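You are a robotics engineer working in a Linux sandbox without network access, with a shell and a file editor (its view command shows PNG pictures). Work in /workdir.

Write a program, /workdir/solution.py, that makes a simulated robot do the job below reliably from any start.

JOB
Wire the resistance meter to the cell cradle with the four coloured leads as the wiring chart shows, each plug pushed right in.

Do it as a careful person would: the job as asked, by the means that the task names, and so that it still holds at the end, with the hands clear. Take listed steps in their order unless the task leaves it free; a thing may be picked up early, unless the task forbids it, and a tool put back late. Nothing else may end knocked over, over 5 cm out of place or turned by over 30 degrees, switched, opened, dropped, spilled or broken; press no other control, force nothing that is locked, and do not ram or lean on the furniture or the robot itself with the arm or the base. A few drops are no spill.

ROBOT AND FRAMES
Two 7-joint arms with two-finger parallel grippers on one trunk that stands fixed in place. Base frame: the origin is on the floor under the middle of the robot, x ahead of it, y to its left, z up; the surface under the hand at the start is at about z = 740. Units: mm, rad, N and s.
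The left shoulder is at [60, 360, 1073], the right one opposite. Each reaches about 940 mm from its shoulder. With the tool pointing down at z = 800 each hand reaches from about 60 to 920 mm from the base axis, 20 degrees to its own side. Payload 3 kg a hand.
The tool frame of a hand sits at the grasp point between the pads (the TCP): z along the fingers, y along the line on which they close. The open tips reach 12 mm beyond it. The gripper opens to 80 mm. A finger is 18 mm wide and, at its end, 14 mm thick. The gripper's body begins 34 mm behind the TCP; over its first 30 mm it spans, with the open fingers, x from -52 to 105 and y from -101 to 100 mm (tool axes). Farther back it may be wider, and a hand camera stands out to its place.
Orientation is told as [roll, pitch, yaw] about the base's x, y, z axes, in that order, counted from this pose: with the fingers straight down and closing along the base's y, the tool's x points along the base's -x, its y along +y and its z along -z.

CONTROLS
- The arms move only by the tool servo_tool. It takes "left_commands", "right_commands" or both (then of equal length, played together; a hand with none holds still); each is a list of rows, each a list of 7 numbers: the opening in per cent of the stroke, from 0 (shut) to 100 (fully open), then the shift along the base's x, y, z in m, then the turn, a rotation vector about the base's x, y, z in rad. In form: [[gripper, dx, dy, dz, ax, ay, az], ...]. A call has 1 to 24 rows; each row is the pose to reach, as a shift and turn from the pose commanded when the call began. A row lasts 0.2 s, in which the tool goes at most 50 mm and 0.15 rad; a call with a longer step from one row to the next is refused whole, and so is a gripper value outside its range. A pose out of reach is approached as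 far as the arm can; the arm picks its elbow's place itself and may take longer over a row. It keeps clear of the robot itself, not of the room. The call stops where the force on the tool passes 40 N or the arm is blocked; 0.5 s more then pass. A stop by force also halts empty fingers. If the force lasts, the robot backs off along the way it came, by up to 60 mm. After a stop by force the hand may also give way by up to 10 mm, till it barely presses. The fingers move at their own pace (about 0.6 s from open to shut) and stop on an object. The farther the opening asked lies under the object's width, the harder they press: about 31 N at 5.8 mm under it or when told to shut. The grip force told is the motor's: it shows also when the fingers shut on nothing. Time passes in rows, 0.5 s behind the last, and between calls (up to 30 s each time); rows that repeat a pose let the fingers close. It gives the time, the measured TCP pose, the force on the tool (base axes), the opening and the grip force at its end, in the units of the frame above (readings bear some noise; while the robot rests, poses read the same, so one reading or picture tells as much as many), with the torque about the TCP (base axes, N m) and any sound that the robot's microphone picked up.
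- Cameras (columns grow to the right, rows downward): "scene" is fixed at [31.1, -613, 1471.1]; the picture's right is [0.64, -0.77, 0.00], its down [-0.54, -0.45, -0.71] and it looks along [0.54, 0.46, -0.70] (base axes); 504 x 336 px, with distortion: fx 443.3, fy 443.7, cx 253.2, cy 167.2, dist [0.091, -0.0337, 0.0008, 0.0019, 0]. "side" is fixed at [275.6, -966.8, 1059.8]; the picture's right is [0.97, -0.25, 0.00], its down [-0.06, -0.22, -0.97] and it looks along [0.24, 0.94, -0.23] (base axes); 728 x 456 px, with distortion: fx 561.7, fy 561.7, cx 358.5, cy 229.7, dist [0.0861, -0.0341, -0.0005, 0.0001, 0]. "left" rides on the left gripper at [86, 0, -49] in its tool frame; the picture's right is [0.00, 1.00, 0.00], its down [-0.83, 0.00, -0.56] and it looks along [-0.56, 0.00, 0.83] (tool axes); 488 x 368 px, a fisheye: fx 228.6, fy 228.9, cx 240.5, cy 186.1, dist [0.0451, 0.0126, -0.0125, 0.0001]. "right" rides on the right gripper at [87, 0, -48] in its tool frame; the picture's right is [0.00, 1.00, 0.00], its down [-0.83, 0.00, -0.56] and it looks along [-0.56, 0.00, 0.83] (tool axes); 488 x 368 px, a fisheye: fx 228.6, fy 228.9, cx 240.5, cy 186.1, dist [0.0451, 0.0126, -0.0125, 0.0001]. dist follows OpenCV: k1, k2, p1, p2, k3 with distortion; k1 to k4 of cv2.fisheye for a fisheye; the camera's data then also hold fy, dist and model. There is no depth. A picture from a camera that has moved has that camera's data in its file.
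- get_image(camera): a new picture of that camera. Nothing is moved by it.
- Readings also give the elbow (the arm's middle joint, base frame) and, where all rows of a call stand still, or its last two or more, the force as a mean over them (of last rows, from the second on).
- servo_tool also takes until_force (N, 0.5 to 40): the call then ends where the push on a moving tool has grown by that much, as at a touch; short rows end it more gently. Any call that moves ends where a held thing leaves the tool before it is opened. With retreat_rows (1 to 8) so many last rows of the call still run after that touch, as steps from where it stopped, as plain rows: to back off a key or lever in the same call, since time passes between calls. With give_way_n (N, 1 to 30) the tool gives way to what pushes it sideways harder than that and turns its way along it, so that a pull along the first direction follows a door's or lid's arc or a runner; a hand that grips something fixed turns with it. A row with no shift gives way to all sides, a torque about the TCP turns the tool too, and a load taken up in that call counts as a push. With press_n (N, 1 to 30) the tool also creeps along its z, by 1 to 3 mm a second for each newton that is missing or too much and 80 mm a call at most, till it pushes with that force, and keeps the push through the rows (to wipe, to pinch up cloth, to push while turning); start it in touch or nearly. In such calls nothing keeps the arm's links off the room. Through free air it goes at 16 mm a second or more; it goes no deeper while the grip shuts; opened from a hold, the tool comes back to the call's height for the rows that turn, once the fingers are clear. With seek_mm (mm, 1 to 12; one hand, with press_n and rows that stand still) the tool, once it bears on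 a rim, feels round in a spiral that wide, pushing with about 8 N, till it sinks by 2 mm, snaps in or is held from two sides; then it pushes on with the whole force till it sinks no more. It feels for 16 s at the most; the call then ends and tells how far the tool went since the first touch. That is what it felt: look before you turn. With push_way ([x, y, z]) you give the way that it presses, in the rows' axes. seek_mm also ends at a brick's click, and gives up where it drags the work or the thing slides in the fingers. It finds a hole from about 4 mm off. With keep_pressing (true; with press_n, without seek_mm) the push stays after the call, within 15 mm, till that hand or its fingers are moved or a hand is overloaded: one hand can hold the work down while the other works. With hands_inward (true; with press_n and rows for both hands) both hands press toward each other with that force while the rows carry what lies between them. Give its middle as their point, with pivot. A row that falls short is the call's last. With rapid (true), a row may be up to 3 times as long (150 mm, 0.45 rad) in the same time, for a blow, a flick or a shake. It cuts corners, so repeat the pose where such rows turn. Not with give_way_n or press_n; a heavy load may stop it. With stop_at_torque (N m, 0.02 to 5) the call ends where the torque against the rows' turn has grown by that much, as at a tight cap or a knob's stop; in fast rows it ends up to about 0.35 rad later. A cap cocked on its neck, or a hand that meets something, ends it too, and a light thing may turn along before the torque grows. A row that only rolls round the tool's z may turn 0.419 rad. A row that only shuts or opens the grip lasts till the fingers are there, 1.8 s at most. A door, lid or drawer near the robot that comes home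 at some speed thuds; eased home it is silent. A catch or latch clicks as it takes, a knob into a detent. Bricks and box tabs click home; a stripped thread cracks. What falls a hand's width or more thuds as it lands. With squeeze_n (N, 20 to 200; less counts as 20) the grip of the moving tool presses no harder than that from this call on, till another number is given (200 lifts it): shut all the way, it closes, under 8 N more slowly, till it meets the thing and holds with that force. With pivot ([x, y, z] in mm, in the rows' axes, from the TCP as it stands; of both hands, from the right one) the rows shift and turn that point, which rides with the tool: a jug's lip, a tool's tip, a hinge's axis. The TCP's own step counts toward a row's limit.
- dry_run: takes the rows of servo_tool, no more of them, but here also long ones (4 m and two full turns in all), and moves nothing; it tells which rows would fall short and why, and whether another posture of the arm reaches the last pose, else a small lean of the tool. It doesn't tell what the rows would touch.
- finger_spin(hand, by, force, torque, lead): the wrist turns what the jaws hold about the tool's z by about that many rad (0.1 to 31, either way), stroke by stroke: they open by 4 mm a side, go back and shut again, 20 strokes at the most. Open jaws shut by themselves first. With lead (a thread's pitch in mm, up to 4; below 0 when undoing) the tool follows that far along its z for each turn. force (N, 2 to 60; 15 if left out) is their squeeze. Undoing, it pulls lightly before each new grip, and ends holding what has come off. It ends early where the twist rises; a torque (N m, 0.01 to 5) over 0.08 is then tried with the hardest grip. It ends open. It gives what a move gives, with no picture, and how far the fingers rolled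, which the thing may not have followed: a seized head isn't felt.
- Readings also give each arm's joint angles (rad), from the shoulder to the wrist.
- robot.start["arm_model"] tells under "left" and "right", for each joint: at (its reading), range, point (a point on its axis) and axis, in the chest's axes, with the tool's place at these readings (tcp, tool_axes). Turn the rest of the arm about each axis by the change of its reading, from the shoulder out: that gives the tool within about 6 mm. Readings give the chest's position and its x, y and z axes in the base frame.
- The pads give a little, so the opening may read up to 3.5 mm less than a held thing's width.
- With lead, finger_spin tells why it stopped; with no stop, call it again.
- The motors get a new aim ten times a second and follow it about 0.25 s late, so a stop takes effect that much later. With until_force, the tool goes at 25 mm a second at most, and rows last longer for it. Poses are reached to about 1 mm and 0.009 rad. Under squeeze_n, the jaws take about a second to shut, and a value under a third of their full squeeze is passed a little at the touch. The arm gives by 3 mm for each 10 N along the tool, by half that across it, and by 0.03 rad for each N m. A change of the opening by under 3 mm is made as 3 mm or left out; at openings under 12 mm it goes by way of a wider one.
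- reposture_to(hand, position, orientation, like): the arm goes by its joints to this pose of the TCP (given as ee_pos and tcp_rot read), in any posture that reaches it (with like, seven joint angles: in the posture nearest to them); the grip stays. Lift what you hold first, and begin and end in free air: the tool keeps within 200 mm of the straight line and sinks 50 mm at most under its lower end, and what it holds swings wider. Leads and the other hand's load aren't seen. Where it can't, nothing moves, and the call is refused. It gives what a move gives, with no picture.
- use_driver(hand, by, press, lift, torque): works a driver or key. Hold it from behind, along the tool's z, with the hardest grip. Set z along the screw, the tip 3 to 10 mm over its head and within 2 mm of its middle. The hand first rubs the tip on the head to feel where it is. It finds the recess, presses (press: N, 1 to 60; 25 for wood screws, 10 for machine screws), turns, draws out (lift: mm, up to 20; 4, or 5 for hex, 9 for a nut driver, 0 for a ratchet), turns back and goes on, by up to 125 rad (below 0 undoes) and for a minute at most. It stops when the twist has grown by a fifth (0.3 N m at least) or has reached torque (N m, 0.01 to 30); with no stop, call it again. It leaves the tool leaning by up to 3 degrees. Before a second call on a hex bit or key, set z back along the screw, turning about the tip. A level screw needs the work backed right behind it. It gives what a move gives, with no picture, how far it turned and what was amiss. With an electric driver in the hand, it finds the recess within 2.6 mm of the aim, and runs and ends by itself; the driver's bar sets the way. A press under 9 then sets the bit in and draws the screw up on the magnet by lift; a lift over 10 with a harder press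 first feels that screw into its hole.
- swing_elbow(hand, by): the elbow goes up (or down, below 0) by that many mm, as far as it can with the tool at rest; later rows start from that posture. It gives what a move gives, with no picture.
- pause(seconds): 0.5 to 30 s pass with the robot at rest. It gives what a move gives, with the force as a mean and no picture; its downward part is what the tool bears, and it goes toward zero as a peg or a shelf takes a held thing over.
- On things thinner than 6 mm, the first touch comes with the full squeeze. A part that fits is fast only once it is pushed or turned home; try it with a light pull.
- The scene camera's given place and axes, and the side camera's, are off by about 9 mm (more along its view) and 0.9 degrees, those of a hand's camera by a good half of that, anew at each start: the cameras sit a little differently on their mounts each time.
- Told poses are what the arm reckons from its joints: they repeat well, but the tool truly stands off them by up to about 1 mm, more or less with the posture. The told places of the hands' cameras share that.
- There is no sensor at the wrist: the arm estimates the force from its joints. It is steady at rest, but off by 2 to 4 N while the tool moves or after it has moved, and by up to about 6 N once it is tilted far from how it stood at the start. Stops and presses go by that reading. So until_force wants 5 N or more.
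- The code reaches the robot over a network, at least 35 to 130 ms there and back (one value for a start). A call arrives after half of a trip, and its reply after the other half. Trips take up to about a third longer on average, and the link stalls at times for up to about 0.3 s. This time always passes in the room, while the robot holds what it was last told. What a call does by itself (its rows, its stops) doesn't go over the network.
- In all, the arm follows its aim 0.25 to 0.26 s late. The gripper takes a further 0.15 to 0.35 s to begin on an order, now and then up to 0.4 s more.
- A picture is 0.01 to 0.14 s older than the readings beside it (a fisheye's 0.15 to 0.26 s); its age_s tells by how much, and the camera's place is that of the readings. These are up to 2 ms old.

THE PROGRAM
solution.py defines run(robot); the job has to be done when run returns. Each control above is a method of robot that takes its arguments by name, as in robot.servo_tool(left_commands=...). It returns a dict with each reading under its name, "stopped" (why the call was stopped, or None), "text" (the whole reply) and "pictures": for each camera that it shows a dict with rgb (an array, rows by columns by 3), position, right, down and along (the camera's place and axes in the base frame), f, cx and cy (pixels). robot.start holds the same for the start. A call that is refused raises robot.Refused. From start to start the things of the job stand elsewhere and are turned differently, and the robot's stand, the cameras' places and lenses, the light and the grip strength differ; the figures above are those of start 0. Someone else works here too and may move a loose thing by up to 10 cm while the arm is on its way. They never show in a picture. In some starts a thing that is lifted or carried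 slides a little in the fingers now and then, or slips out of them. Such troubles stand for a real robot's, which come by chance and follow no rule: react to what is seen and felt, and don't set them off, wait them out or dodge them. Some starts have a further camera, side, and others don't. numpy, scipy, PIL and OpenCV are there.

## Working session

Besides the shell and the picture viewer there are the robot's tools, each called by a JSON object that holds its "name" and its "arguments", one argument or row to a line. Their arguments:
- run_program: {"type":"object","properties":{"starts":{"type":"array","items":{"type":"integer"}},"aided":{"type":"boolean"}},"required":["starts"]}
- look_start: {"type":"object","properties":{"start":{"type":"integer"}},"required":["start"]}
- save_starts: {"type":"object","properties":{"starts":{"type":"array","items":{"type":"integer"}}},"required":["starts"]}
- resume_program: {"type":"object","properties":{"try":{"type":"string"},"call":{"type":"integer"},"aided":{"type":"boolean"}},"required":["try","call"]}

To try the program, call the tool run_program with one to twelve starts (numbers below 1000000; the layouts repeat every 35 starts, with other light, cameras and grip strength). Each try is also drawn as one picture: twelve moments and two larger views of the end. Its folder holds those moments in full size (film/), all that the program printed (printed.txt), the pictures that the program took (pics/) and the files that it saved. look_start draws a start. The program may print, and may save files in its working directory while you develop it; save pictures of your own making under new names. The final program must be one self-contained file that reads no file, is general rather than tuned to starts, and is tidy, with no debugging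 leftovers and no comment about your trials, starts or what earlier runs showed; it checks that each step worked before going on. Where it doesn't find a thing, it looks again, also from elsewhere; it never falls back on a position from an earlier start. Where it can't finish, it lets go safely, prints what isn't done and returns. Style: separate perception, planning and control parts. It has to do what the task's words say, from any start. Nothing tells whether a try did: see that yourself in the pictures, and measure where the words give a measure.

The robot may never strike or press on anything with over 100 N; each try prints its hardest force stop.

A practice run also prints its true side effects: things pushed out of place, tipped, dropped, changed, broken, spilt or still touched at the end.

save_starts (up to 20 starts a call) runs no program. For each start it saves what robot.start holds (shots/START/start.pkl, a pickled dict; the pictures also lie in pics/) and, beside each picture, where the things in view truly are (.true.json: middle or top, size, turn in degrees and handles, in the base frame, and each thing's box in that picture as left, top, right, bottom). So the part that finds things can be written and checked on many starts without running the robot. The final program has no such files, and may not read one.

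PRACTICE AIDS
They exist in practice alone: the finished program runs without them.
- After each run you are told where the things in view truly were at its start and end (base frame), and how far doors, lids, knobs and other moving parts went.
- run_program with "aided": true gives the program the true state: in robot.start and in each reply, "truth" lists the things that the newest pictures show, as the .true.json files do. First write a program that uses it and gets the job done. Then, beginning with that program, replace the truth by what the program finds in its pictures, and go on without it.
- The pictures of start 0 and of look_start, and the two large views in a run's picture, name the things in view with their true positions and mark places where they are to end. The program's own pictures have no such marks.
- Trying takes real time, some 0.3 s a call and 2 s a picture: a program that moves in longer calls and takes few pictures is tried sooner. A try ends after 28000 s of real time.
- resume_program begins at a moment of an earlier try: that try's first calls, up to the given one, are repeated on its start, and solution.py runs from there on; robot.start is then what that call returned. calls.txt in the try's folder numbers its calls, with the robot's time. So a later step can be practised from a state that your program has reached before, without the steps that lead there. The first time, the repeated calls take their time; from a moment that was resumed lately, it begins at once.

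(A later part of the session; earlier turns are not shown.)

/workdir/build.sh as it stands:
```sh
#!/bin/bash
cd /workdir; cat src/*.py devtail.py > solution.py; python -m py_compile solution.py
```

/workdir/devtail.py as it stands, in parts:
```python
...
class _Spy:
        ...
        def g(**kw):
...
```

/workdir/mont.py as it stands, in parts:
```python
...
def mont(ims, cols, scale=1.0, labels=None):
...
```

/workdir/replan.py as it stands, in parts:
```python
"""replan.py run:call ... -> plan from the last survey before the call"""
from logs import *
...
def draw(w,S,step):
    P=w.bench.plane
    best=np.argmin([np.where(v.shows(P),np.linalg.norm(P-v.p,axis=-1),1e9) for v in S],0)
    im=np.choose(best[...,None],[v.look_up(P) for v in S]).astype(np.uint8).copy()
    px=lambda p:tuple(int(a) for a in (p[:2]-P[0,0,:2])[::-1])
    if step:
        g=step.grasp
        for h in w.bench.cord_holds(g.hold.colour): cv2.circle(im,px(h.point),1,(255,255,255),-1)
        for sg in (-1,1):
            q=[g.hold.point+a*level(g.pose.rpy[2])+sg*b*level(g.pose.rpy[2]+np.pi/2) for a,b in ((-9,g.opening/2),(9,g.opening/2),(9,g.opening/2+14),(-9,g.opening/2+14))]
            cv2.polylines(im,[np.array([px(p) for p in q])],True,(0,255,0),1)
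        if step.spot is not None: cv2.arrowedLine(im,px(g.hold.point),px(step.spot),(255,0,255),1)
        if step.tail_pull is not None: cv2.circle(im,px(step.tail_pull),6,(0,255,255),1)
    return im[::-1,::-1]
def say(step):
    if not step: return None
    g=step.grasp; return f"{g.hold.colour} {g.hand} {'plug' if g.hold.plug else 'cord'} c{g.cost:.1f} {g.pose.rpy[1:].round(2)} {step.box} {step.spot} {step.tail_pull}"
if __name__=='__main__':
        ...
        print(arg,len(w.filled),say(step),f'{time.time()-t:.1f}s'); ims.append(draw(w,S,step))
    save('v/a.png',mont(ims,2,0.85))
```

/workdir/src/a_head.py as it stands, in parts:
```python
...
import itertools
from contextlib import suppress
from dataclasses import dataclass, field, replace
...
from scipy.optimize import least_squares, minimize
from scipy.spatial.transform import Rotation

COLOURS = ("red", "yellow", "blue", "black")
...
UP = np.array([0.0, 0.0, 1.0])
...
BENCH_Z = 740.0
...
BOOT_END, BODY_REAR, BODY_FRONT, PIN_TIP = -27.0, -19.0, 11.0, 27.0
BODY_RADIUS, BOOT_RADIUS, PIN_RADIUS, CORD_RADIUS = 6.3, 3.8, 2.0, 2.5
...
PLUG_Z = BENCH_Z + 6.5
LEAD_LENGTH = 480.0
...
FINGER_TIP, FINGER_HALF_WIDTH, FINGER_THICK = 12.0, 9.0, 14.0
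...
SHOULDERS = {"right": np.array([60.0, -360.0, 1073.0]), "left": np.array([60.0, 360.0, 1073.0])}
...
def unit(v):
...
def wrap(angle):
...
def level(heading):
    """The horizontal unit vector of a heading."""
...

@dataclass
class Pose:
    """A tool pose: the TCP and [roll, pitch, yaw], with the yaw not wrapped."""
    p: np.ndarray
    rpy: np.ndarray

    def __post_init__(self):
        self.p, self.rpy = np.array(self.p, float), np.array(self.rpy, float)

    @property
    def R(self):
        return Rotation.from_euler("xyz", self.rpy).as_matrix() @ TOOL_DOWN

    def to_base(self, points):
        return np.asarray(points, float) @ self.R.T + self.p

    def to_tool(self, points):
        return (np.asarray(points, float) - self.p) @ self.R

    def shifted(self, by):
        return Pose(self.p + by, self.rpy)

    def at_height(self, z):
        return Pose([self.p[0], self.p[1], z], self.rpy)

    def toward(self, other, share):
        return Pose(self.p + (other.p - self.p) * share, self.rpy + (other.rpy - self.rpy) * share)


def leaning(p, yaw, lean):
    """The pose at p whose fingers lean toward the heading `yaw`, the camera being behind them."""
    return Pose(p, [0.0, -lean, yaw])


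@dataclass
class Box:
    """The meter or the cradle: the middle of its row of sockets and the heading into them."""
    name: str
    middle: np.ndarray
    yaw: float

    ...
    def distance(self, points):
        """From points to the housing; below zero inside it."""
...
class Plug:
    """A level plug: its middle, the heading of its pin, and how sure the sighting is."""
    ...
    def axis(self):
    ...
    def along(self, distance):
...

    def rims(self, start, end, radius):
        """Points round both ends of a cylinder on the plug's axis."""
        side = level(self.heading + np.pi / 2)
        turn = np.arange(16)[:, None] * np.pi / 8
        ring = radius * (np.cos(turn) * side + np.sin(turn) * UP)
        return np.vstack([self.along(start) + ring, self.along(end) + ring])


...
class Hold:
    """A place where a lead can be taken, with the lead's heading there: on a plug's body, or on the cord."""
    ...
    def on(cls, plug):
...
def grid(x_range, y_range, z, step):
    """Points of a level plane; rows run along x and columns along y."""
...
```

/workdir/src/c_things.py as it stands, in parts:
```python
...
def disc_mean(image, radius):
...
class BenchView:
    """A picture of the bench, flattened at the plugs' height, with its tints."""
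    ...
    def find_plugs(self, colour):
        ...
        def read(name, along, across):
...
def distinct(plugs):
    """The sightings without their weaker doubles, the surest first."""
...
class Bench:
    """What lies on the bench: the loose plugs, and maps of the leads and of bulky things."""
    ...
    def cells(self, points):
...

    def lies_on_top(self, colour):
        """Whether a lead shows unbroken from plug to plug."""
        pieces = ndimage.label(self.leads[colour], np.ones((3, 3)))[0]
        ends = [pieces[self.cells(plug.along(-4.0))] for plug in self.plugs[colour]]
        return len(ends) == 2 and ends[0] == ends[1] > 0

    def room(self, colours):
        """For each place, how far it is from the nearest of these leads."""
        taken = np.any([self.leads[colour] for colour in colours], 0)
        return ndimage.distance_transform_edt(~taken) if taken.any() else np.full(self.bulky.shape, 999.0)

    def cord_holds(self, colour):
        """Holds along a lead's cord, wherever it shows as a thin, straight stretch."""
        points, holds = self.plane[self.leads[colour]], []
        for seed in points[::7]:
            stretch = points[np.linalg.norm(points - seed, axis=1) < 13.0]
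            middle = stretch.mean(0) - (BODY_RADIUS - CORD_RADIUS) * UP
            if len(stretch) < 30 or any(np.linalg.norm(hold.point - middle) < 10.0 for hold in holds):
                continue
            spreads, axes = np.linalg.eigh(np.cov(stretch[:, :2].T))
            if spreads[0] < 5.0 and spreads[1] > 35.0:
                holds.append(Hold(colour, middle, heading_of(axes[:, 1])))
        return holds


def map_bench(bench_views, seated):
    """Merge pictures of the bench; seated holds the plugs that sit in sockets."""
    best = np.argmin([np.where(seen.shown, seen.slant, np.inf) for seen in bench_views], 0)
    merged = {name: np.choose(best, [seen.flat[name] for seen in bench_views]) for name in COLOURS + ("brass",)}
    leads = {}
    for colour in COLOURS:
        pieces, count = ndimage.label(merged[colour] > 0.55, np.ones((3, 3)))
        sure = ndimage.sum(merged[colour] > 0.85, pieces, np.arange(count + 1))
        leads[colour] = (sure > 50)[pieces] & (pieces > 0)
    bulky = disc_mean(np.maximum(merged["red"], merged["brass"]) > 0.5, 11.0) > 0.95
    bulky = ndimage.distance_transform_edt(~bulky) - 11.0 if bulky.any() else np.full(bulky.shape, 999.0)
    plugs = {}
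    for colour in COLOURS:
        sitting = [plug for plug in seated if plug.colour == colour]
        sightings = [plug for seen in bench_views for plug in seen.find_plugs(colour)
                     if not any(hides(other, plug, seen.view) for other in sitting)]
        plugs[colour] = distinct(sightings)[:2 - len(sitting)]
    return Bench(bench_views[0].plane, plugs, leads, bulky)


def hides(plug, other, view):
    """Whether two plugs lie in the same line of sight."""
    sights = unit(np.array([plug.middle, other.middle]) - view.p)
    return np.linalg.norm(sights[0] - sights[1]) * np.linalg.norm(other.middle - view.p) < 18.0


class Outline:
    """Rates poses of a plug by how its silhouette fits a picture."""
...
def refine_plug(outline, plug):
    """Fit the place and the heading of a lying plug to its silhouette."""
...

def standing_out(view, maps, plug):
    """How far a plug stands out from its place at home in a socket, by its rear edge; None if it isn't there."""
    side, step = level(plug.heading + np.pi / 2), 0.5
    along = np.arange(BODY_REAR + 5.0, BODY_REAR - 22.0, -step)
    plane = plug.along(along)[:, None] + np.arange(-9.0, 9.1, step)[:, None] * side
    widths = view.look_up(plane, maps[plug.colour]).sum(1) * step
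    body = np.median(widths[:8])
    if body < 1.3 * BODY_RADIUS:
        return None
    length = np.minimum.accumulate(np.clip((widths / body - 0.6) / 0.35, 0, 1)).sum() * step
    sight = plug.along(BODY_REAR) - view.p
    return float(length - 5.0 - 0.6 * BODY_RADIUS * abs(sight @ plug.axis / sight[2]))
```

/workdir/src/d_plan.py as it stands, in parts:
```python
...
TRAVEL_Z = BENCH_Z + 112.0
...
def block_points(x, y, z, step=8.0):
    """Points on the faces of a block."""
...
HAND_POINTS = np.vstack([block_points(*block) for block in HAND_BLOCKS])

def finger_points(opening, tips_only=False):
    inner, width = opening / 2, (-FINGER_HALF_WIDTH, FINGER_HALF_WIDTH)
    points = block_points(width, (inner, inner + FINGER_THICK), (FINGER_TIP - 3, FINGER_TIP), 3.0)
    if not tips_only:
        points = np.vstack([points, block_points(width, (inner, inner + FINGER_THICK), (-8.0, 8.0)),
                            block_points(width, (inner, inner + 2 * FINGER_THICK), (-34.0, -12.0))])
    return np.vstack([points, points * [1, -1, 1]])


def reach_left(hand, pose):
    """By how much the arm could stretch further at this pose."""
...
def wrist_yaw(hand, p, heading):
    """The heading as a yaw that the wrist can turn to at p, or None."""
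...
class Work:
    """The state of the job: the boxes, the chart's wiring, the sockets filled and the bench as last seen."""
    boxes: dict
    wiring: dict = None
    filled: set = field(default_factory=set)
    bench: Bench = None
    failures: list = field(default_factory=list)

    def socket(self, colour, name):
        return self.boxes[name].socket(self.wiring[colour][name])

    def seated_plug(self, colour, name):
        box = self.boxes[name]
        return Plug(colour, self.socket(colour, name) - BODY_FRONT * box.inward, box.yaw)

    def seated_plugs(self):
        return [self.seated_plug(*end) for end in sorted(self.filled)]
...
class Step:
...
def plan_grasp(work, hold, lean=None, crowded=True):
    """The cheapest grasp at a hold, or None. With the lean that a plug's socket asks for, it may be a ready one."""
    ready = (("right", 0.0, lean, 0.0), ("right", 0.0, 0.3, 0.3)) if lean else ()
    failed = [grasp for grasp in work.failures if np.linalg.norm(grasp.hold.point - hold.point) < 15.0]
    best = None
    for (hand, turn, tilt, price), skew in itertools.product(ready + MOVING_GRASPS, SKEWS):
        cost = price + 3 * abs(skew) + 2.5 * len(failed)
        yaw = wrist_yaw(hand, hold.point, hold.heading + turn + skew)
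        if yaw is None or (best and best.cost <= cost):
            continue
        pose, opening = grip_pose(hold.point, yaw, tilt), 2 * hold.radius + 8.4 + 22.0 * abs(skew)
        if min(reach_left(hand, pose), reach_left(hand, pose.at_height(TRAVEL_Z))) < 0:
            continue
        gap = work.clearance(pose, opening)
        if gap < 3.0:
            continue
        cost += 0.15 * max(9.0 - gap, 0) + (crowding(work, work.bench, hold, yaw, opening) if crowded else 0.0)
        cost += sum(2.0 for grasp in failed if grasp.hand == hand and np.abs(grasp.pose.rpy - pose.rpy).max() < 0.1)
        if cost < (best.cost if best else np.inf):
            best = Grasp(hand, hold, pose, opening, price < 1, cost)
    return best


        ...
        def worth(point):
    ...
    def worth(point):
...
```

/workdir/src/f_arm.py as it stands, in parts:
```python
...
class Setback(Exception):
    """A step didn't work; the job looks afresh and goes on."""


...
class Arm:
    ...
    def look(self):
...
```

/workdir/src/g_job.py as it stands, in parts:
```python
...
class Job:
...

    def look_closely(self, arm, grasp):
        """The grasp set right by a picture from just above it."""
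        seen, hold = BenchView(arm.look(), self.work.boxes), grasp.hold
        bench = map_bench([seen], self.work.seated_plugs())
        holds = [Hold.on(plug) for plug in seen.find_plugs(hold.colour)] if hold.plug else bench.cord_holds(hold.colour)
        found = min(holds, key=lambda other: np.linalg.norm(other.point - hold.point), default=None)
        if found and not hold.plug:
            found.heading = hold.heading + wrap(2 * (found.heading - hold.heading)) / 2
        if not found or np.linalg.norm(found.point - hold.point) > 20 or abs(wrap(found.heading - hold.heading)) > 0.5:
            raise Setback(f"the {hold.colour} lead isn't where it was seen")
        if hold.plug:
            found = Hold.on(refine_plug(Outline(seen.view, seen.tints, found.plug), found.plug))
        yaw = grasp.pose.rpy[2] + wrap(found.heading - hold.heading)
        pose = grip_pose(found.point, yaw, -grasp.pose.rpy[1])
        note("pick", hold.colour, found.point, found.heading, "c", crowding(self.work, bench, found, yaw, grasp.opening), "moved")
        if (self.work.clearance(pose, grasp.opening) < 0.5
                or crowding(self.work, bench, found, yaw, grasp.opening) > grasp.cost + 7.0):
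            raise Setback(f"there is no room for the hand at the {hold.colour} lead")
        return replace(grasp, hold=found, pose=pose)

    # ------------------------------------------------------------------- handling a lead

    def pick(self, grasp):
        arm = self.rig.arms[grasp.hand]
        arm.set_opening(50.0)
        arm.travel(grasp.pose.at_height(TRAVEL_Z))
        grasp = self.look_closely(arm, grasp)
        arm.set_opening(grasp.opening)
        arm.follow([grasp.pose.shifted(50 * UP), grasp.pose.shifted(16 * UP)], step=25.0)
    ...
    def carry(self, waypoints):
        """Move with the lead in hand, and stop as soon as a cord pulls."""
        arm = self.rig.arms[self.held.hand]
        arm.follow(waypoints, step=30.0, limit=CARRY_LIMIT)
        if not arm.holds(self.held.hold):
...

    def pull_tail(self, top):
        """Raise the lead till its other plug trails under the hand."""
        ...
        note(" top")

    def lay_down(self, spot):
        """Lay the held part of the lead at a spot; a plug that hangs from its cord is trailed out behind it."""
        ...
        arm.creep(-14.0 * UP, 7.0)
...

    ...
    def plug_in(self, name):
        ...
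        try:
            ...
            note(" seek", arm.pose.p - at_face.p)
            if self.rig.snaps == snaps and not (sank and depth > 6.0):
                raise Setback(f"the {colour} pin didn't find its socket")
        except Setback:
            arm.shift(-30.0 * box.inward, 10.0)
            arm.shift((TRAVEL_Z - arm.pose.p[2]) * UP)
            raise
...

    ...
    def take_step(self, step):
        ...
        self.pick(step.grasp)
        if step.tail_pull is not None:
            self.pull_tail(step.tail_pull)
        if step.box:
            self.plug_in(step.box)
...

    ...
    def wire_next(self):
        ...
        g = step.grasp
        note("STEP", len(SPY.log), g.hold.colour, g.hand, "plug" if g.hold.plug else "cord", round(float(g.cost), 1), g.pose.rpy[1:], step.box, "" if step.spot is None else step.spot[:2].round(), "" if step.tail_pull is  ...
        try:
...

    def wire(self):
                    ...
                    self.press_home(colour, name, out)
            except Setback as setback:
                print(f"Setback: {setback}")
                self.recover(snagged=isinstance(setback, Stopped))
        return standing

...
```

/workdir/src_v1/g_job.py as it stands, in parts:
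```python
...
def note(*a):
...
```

View /workdir/runs/013_start31/film.png

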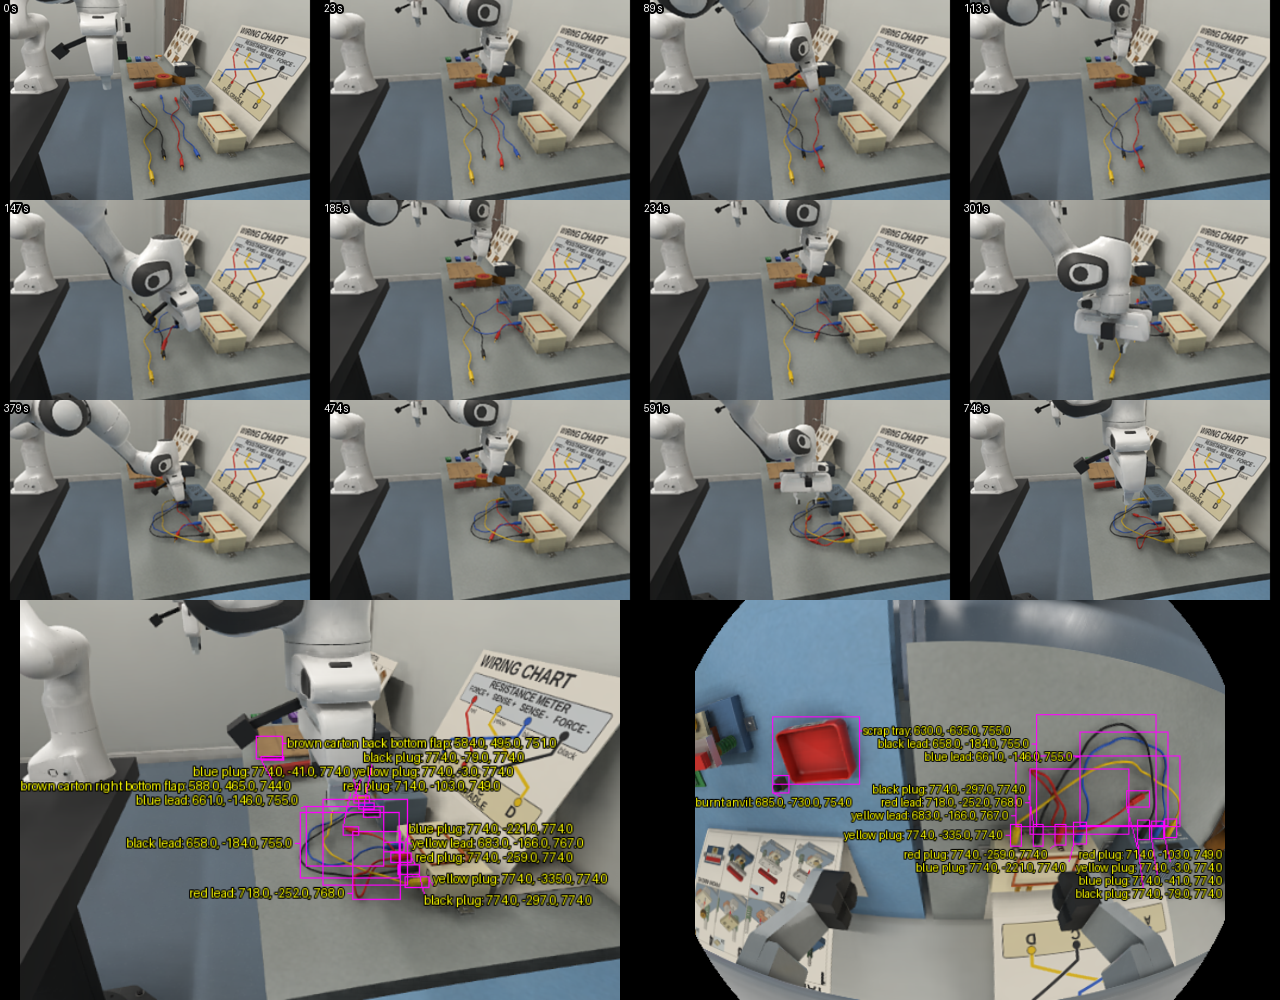

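```bash
cd /workdir && rm -rf src_v2 && cp -r src src_v2 && python - <<'E'
import re
p='src/c_things.py'; s=open(p).read()
old=s[s.index("    def lies_on_top(self, colour):"):s.index("    def room(self, colours):")]
s=s.replace(old,'''    def points(self, colour):
        return self.plane[self.leads[colour]]

    def runs_from(self, colour, start):
        """A function that tells how far from `start` a point of a lead lies, counted along the lead."""
        points = np.vstack([start, self.plane[::3, ::3][self.leads[colour][::3, ::3]]])
        gaps = cdist(points, points)
        runs = dijkstra(gaps * np.clip(gaps / 10.0, 1.0, 3.0), indices=0)
        return lambda point: runs[np.linalg.norm(points - point, axis=1).argmin()]

''')
s=s.replace("points, holds = self.plane[self.leads[colour]], []","points, holds = self.points(colour), []")
old=s[s.index("def map_bench("):s.index("def hides(")]
s=s.replace(old,'''def distance_to(mask):
    return ndimage.distance_transform_edt(~mask) if mask.any() else np.full(mask.shape, 999.0)


def map_bench(bench_views, seated):
    """Merge pictures of the bench; seated holds the plugs that sit in sockets."""
    plane, plugs = bench_views[0].plane, {}
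    for colour in COLOURS:
        sitting = [plug for plug in seated if plug.colour == colour]
        sightings = [plug for seen in bench_views for plug in seen.find_plugs(colour)
                     if not any(hides(other, plug, seen.view) for other in sitting)]
        plugs[colour] = distinct(sightings)[:2 - len(sitting)]
    best = np.argmin([np.where(seen.shown, seen.slant, np.inf) for seen in bench_views], 0)
    merged = {name: np.choose(best, [seen.flat[name] for seen in bench_views]) for name in COLOURS + ("brass",)}
    off_pins = np.ones(best.shape, bool)
    for plug in itertools.chain(*plugs.values()):
        off_pins &= plug.distance(plane, BODY_FRONT + 2.0, PIN_TIP) > 5.0
    leads = {}
    for colour in COLOURS:
        lead = (merged[colour] > 0.55) & off_pins
        if colour == "black":
            beside_others = distance_to(np.any(list(leads.values()), 0)) < 2.9
            lead = ndimage.binary_opening(lead & ~beside_others, np.ones((3, 3)))
        pieces, count = ndimage.label(lead, np.ones((3, 3)))
        sure = ndimage.sum(merged[colour] > 0.85, pieces, np.arange(count + 1))
        leads[colour] = (sure > 50)[pieces] & lead
    bulky = disc_mean(np.maximum(merged["red"], merged["brass"]) > 0.5, 11.0) > 0.95
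    return Bench(plane, plugs, leads, distance_to(bulky) - 11.0)


''')
old=s[s.index("        taken = np.any([self.leads"):s.index("    def cord_holds")]
s=s.replace(old,'''        return distance_to(np.any([self.leads[colour] for colour in colours], 0))

''')
open(p,'w').write(s)
p='src/a_head.py'; s=open(p).read()
s=s.replace("from scipy.spatial.transform","from scipy.sparse.csgraph import dijkstra\nfrom scipy.spatial.distance import cdist\nfrom scipy.spatial.transform")
s=s.replace('''    def rims(self''','''    def distance(self, points, start, end):
        """From points to a stretch of the plug's axis."""
        return np.linalg.norm(points - self.along(np.clip((points - self.middle) @ self.axis, start, end)), axis=-1)

    def rims(self''')
open(p,'w').write(s)
E
cat dev.py; ./build.sh; python t22.py 013_start23:149 013_start23:116 013_start31:48 013_start27:69 013_start18:96 013_start27:149
```

```text
import pickle, glob, json, cv2, numpy as np, os
from mont import mont
for _f in sorted(glob.glob('/workdir/src/*.py')): exec(compile(open(_f).read(),_f,'exec'),globals())
def load(s): return pickle.load(open(f'/workdir/shots/{s}/start.pkl','rb'))
def save(name,rgb): cv2.imwrite(name,np.ascontiguousarray(np.clip(rgb,0,255).astype(np.uint8)[...,::-1]))
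def hview(d,h,p=None): return View(p or d['pictures'][h],Pose(d[h+'_ee_pos'],d[h+'_tcp_rot']),d[h+'_grip_width'])
np.set_printoptions(precision=3,suppress=True,linewidth=200)
```

View /workdir/v/a.png

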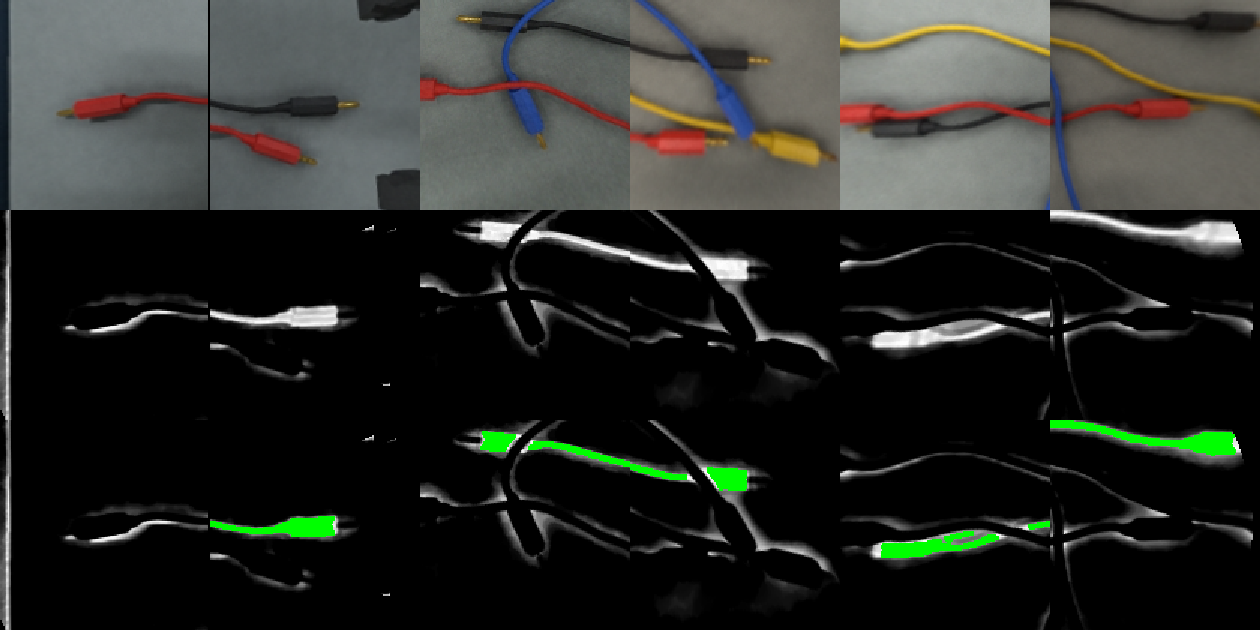

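```bash
cd /workdir && python - <<'E'
p='src/d_plan.py'; s=open(p).read()
head=s[:s.index("@dataclass\nclass Work:")]
s=head+'''@dataclass
class Work:
    """The state of the job: the boxes, the chart's wiring, the sockets filled and the bench as last seen."""
    boxes: dict
    wiring: dict = None
    filled: set = field(default_factory=set)
    bench: Bench = None
    handled: Counter = field(default_factory=Counter)
    failures: list = field(default_factory=list)

    def socket(self, colour, name):
        return self.boxes[name].socket(self.wiring[colour][name])

    def seated_plug(self, colour, name):
        box = self.boxes[name]
        return Plug(colour, self.socket(colour, name) - BODY_FRONT * box.inward, box.yaw)

    def seated_plugs(self):
        return [self.seated_plug(*end) for end in sorted(self.filled)]

    def empty_boxes(self, colour):
        return [name for name in sorted(self.boxes) if (colour, name) not in self.filled]

    def box_for(self, plug):
        """The name of the box that a loose plug is meant for."""
        return min(self.empty_boxes(plug.colour), key=lambda name: self.boxes[name].distance(plug.middle))

    def far_socket(self, plug):
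        """The socket for the other end of a loose plug's lead."""
        return next(self.socket(plug.colour, name) for name in self.boxes if name != self.box_for(plug))

    def tether(self, colour):
        """The socket by which a lead is fast, or None."""
        return next((self.socket(colour, name) for name in self.boxes if (colour, name) in self.filled), None)

    def place(self, x, y, z=PLUG_Z):
        """A point given from the middle of the cradle's sockets."""
        return np.r_[self.boxes["cradle"].middle[:2] + [x, y], z]

    def clearance(self, pose, opening):
        """The least distance of the hand from the boxes, the seated plugs, bulky things and the bench."""
        points = pose.to_base(np.vstack([HAND_POINTS, finger_points(opening)]))
        gaps = [box.distance(points).min() for box in self.boxes.values()]
        gaps += [plug.distance(points, BOOT_END - 10, BODY_FRONT).min() - BODY_RADIUS for plug in self.seated_plugs()]
        gaps.append(np.maximum(self.bench.bulky[self.bench.cells(points)] - 22.0, points[:, 2] - BENCH_Z - 62.0).min())
        gaps.append(points[:len(HAND_POINTS), 2].min() - BENCH_Z - 8.0)
        return min(gaps)


@dataclass
class Style:
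    """A manner of taking a lead. One that is `ready` holds a plug so that it can go straight into a socket."""
    hand: str
    turn: float
    lean: float
    cost: float
    ready: bool = False


@dataclass
class Grasp:
    """A hand's pose at a hold. It is `hampered` if another loose lead would be caught as well."""
    style: Style
    hold: Hold
    pose: Pose
    opening: float
    cost: float
    hampered: bool


@dataclass
class Step:
    """Take a lead, then put its plug into a box or lay the held part at a spot."""
    grasp: Grasp
    box: str = None
    spot: np.ndarray = None


def cheapest(items, cost=lambda item: item.cost):
    return min((item for item in items if item is not None), key=cost, default=None)


# ----------------------------------------------------------------------- grasps

MOVING_STYLES = (Style("right", 0.0, 0.25, 6.0), Style("right", 0.0, -0.45, 6.0), Style("right", np.pi, 0.0, 7.0),
                 Style("right", np.pi, 0.3, 7.0), Style("right", np.pi, -0.45, 7.0), Style("left", 0.0, 0.1, 8.0),
                 Style("left", 0.0, -0.45, 8.5), Style("left", np.pi, 0.2, 9.0), Style("left", np.pi, -0.45, 9.0))
SKEW_COSTS = {0.0: 0.0, -0.2: 0.6, 0.2: 0.6, -0.4: 1.2, 0.4: 1.2, -0.55: 1.7, 0.55: 1.7, -0.8: 4.5, 0.8: 4.5}
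READY_SKEW = 0.6
CATCHING_LOOSE, CATCHING_FAST, HOPELESS = 12.0, 18.0, 32.0


def grip_pose(point, yaw, lean):
    """The pose that holds something at a point just over the bench, with the finger tips just off the bench."""
    z = BENCH_Z + 0.7 + FINGER_TIP * np.cos(lean) + FINGER_HALF_WIDTH * abs(np.sin(lean))
    return leaning(point - (z - point[2]) * np.tan(lean) * level(yaw), yaw, lean).at_height(z)


def plugging_lean(work, colour, name):
    """The least lean with which the right arm gets to a socket with ease."""
    box = work.boxes[name]
    at = work.socket(colour, name) - 16.0 * box.inward + 8.0 * UP
    return next((lean for lean in (0.2, 0.25) if reach_left("right", leaning(at, box.yaw, lean)) > 18), 0.3)


def ready_styles(work, colour, name):
    return Style("right", 0.0, plugging_lean(work, colour, name), 0.0, True), Style("right", 0.0, 0.3, 0.3, True)


def crowding(work, hold, yaw, opening):
    """For each lead, what it costs that it lies where the fingers come down and shut, or over the plug."""
    def gaps(points):
        offsets = np.abs((points - hold.point) @ np.array([level(yaw), level(yaw + np.pi / 2)]).T)
        return np.linalg.norm(np.maximum(offsets - [FINGER_HALF_WIDTH, opening / 2 + FINGER_THICK], 0), axis=-1)

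    along = np.arange(BODY_REAR + 3.0, PIN_TIP, 3.0)
    radii = np.where(along < BODY_FRONT - 2.0, BODY_RADIUS, PIN_RADIUS)
    costs = {}
    for colour in COLOURS:
        points = work.bench.points(colour)
        points = points[np.linalg.norm(points - hold.point, axis=1) < 60.0]
        plugs = work.bench.plugs[colour]
        if colour == hold.colour:
            points = points[np.abs((points - hold.point) @ level(hold.heading + np.pi / 2)) > hold.radius + 5.5]
            plugs = [plug for plug in plugs if not hold.plug or np.linalg.norm(plug.middle - hold.plug.middle) > 12]
        gap = np.sort(np.r_[gaps(points), np.full(6, np.inf)])[5]
        across = hold.plug and np.sum(hold.plug.distance(points, BODY_REAR, PIN_TIP - 8.0) < 11.0) > 5
        fast = colour != hold.colour and work.tether(colour) is not None
        if any((gaps(plug.along(along)) - radii).min() < 1.0 for plug in plugs):
            costs[colour] = np.inf
        elif across or gap < (7.0 if fast else 1.5):
            costs[colour] = CATCHING_FAST if fast else CATCHING_LOOSE
        else:
            costs[colour] = 0.3 * max((12.0 if fast else 6.0) - gap, 0)
    return costs


def plan_grasp(work, hold, styles, crowded=True):
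    """The cheapest grasp at a hold in one of these styles, or None."""
    failed = [(grasp, penalty) for grasp, penalty in work.failures
              if grasp.hold.colour == hold.colour and np.linalg.norm(grasp.hold.point - hold.point) < 15.0]
    best = None
    for style, (skew, price) in itertools.product(styles, SKEW_COSTS.items()):
        cost = style.cost + price + sum(penalty for _, penalty in failed)
        yaw = wrist_yaw(style.hand, hold.point, hold.heading + style.turn + skew)
        if yaw is None or (best and best.cost <= cost) or (style.ready and abs(skew) > READY_SKEW):
            continue
        pose = grip_pose(hold.point, yaw, style.lean)
        opening = 2 * (hold.radius + 4.2 + FINGER_HALF_WIDTH * abs(np.sin(skew))) / np.cos(skew)
        if min(reach_left(style.hand, pose), reach_left(style.hand, pose.at_height(TRAVEL_Z))) < work.slack - 3.0:
            continue
        gap = work.clearance(pose, opening)
        if gap < work.slack:
            continue
        crowd = crowding(work, hold, yaw, opening) if crowded else {}
        cost += 0.15 * max(9.0 - gap, 0) + sum(crowd.values())
        cost += sum(2.0 for grasp, _ in failed if np.abs(grasp.pose.rpy - pose.rpy).max() < 0.1)
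        if cost < (best.cost if best else np.inf):
            hampered = any(price == CATCHING_LOOSE for colour, price in crowd.items() if colour != hold.colour)
            best = Grasp(style, hold, pose, opening, cost, hampered)
    return best


def plan_cord_grasp(work, colour, worth):
    """The cheapest grasp on a lead's cord; worth(point) tells a place's own cost and falls toward the plug."""
    best, tether = None, work.tether(colour)
    for hold in sorted(work.bench.cord_holds(colour), key=lambda hold: worth(hold.point)):
        if best and best.cost <= worth(hold.point) + MOVING_STYLES[0].cost:
            break
        if tether is not None and np.linalg.norm(hold.point - tether) < 120.0:
            continue
        step = 9.0 * level(hold.heading)
        hold.heading += np.pi * (worth(hold.point + step) > worth(hold.point - step))
        grasp = plan_grasp(work, hold, MOVING_STYLES)
        best = cheapest([best, grasp and replace(grasp, cost=grasp.cost + worth(hold.point))])
    return best


def lies_well(work, plug, socket):
    """Whether a plug will be easy to take after the other end of its lead has gone to a socket."""
    tug = 25.0 + max(np.linalg.norm(plug.middle - socket) - 0.88 * LEAD_LENGTH, 0)
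    styles = ready_styles(work, plug.colour, work.box_for(plug))
    grasps = [plan_grasp(work, Hold.on(replace(plug, middle=plug.along(-back))), styles, crowded=False)
              for back in (0.5 * tug, 1.3 * tug)]
    return all(grasp is not None and grasp.cost < 2.5 for grasp in grasps)


# ----------------------------------------------------------------------- steps

def free_spot(work, plug):
    """A place close to a plug where it would lie clear and be easy to take again."""
    bench, others = work.bench, [colour for colour in COLOURS if colour != plug.colour]
    fast = [colour for colour in others if work.tether(colour) is not None]
    room = np.minimum(bench.room(others), bench.room(fast) - 15.0) if fast else bench.room(others)
    spots = grid((-250.0, -129.0), (-160.0, 400.0), 0.0, 5.0).reshape(-1, 3) + work.place(0, 0)
    outline = spots[:, None] + np.arange(-25.0, 26, 10)[:, None] * plug.axis

    def distances(point):
        return np.linalg.norm((spots - point)[:, :2], axis=1)
    cost = distances(plug.middle) + 14.0 * np.clip(28.0 - room[bench.cells(outline)].min(1), 0, None)
    for other in itertools.chain(*(bench.plugs[colour] for colour in others)):
        cost += 3.0 * np.clip(75.0 - distances(other.middle), 0, None)
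    cost += 10.0 * np.clip(distances(SHOULDERS["right"]) - 745.0, 0, None)
    cost += 10.0 * np.clip(distances(work.far_socket(plug)) - 0.8 * LEAD_LENGTH, 0, None)
    return spots[cost.argmin()]


def plan_move(work, plug):
    """The step that moves a plug to a free spot, by its body or by its cord; or None."""
    run = work.bench.runs_from(plug.colour, plug.middle)
    grasp = plan_grasp(work, Hold.on(plug), MOVING_STYLES)
    if grasp is None or grasp.cost > 8.0:
        grasp = cheapest([grasp, plan_cord_grasp(work, plug.colour, lambda point: 0.5 + 0.035 * run(point))])
    if grasp is None:
        return None
    spot, tether = grasp.hold.point + free_spot(work, plug) - plug.middle, work.tether(plug.colour)
    spot[:2] = np.clip(spot, work.place(-270.0, -175.0), work.place(-90.0, 420.0))[:2]
    if tether is not None:
        reach = (spot - tether) * [1, 1, 0]
        spot -= unit(reach) * max(np.linalg.norm(reach) - max(0.9 * LEAD_LENGTH - run(grasp.hold.point), 150.0), 0)
    return Step(grasp, spot=spot)


def plan_search(work, colour):
    """The step that draws a lead toward the middle of the bench, to bring a plug that doesn't show into view."""
    middle = work.place(-170.0, 128.0)
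    start = middle if work.tether(colour) is None else work.tether(colour)
    run = work.bench.runs_from(colour, start)
    grasp = plan_cord_grasp(work, colour, lambda point: 0.03 * abs(run(point) - 0.85 * LEAD_LENGTH))
    return grasp and Step(grasp, spot=grasp.hold.point + 90.0 * unit((middle - grasp.hold.point) * [1, 1, 0] + 1e-6))


def plan_lead(work, colour):
    """The next step for one lead, or None. Both plugs are made to lie well before the first goes in."""
    plugs, options = work.bench.plugs[colour], []
    for plug in plugs:
        name = work.box_for(plug)
        grasp = plan_grasp(work, Hold.on(plug), ready_styles(work, colour, name))
        tails = [other for other in plugs if other is not plug and work.handled[colour] < 5]
        awkward = [tail for tail in tails if not lies_well(work, tail, work.socket(colour, name))]
        if grasp:
            options.append((Step(grasp, box=name), 14.0 * len(awkward) + 0.3 * (name == "meter")))
        if grasp is None or grasp.cost > 6.0:
            options.append((plan_move(work, plug), 0.0))
        options += [(plan_move(work, tail), 0.5) for tail in awkward]
    best = cheapest((option for option in options if option[0]), lambda option: option[0].grasp.cost + option[1])
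    return best[0] if best else plan_search(work, colour) if len(plugs) < len(work.empty_boxes(colour)) else None


def plan_step(work):
    """Go on with a lead that is begun; else take the one closest to the boxes, which then sweeps no other along.

    A lead waits while another loose one is in its way.
    """
    def urgency(colour):
        plugs = work.bench.plugs[colour]
        stuck = any(plan_grasp(work, Hold.on(plug), MOVING_STYLES, crowded=False) is None for plug in plugs)
        nearness = np.mean([plug.middle[0] for plug in plugs]) + 25.0 * stuck if plugs else 0.0
        return work.tether(colour) is not None, work.handled[colour] > 0, nearness

    waiting = []
    for colour in sorted(filter(work.empty_boxes, COLOURS), key=urgency, reverse=True):
        step = plan_lead(work, colour)
        if step and not step.grasp.hampered and step.grasp.cost < HOPELESS:
            return step
        waiting.append(step)
    return cheapest(waiting, lambda step: step.grasp.cost)
'''
s=s.replace("    failures: list = field(default_factory=list)\n","    failures: list = field(default_factory=list)\n    slack: float = 3.0\n")
s=s.replace('''def finger_points(opening, tips_only=False):
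    inner, width = opening / 2, (-FINGER_HALF_WIDTH, FINGER_HALF_WIDTH)
    points = block_points(width, (inner, inner + FINGER_THICK), (FINGER_TIP - 3, FINGER_TIP), 3.0)
    if not tips_only:
        points = np.vstack([points, block_points(width, (inner, inner + FINGER_THICK), (-8.0, 8.0)),
                            block_points(width, (inner, inner + 2 * FINGER_THICK), (-34.0, -12.0))])
''','''def finger_points(opening):
    inner, width = opening / 2, (-FINGER_HALF_WIDTH, FINGER_HALF_WIDTH)
    points = np.vstack([block_points(width, (inner, inner + FINGER_THICK), (-8.0, FINGER_TIP), 6.0),
                        block_points(width, (inner, inner + 2 * FINGER_THICK), (-34.0, -12.0))])
''')
open(p,'w').write(s)
p='src/a_head.py'; s=open(p).read()
s=s.replace("from contextlib import suppress","from collections import Counter\nfrom contextlib import suppress")
open(p,'w').write(s)

p='src/f_arm.py'; s=open(p).read()
s=s.replace('''    """A step didn't work; the job looks afresh and goes on."""
''','''    """A step didn't work; the job looks afresh and goes on. The penalty speaks against the same hold."""
    penalty = 2.5


class Crowded(Setback):
    """A close look shows no room for the hand."""
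    penalty = 8.0
''')
open(p,'w').write(s)

p='src/g_job.py'; s=open(p).read()
old=s[s.index("    def look_closely"):s.index("    # ------------------------------------------------------------------- handling")]
s=s.replace(old,'''    def look_closely(self, arm, grasp):
        """The grasp planned anew by a picture from just above it."""
        seen, work = BenchView(arm.look(), self.work.boxes), self.work
        bench = replace(map_bench([seen], work.seated_plugs()), bulky=work.bench.bulky)
        hold = find_again(seen, bench, grasp.hold)
        if hold is None:
            raise Setback(f"the {grasp.hold.colour} lead isn't where it was seen")
        better = plan_grasp(replace(work, bench=bench, failures=[], slack=0.5), hold, [grasp.style])
        note("pick", hold.colour, hold.point, hold.heading, "c", better and float(better.cost), better and better.pose.rpy[2], "moved")
        if better is None or better.cost > grasp.cost + 4.0:
            raise Crowded(f"there is no room for the hand at the {hold.colour} lead")
        return better

''')
s=s.replace("grasp.hand","grasp.style.hand").replace("self.held.hand","self.held.style.hand").replace("held.hand]","held.style.hand]")
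old=s[s.index("    def pull_tail"):s.index("    def lay_down")]
s=s.replace(old,"")
s=s.replace('''        if step.tail_pull is not None:
            self.pull_tail(step.tail_pull)
''','''        self.work.handled[step.grasp.hold.colour] += 1
''')
s=s.replace("not (sank and depth > 6.0):","depth < (6.0 if sank else 12.0):")
s=s.replace(''', "" if step.tail_pull is None else step.tail_pull[:2].round())''',')')
s=s.replace("g.hand,","g.style.hand,")
s=s.replace('''        except Setback:
            self.work.failures.append(step.grasp)
''','''        except Setback as setback:
            self.work.failures.append((step.grasp, setback.penalty))
''')
open(p,'w').write(s)

p='src/c_things.py'; s=open(p).read()
s=s.replace('''def standing_out(''','''def find_again(seen, bench, hold):
    """A hold as a close picture and the map made from it show it, or None if it isn't there."""
    holds = [Hold.on(plug) for plug in seen.find_plugs(hold.colour)] if hold.plug else bench.cord_holds(hold.colour)
    found = min(holds, key=lambda other: np.linalg.norm(other.point - hold.point), default=None)
    if found is None or np.linalg.norm(found.point - hold.point) > 20.0:
        return None
    turn = wrap(found.heading - hold.heading) if hold.plug else wrap(2 * (found.heading - hold.heading)) / 2
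    if abs(turn) > 0.5:
        return None
    if hold.plug:
        return Hold.on(refine_plug(Outline(seen.view, seen.tints, found.plug), found.plug))
    axis = level(found.heading)
    return Hold(hold.colour, found.point + np.clip((hold.point - found.point) @ axis, -6, 6) * axis, hold.heading + turn)


def standing_out(''')
open(p,'w').write(s)

p='replan.py'; s=open(p).read()
s=s.replace("        if step.tail_pull is not None: cv2.circle(im,px(step.tail_pull),6,(0,255,255),1)\n","")
s=s.replace("{g.hand}","{g.style.hand}").replace(" {step.tail_pull}","{' HAMPERED' if g.hampered else ''}")
s=s.replace("mont(ims,2,0.85)","mont(ims,3 if len(ims)>6 else 2,0.6 if len(ims)>6 else 0.85)")
open(p,'w').write(s)
E
./build.sh; python replan.py 013_start31:23 013_start31:48 013_start31:178 013_start31:999 013_start2:21 013_start8:21 013_start23:21 013_start18:21 013_start27:21 013_start27:69 013_start18:96 013_start23:279
```

```text
013_start31:23 0 red right cord c11.8 [-0.25  0.61] None [620.868 -81.503 742.7  ] 1.0s
013_start31:48 1 blue right cord c8.2 [-0.25 -0.06] None [ 514.075 -202.813  742.7  ] 0.2s
013_start31:178 6 red right cord c14.4 [ 0.45 -1.5 ] None [ 640.96  -119.277  742.7  ] 4.1s
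013_start31:999 7 red right cord c11.3 [-0.   -1.54] None [675.041 -35.705 742.7  ] 0.6s
013_start2:21 0 blue left cord c10.7 [0.45 1.5 ] None [633.944 -36.19  742.7  ] 2.0s
013_start8:21 0 blue right plug c7.0 [-0.25  1.77] None [653.473  81.54  746.5  ] 0.9s
013_start23:21 0 blue left plug c8.8 [0.45 1.47] None [608.812  62.392 746.5  ] 2.4s
013_start18:21 0 red right plug c0.0 [-0.2   1.78] meter None 1.7s
013_start27:21 0 blue right plug c8.7 [-0.3   0.92] None [ 624.751 -314.095  746.5  ] 1.3s
013_start27:69 1 blue right cord c9.8 [-0.25  0.92] None [514.229 -39.992 742.7  ] 1.0s
013_start18:96 3 red right cord c12.6 [-0.25 -1.38] None [ 431.234 -124.579  742.7  ] 2.0s
013_start23:279 7 red right cord c16.2 [-0.25  1.02] None [ 646.008 -217.562  742.7  ] 0.8s
```

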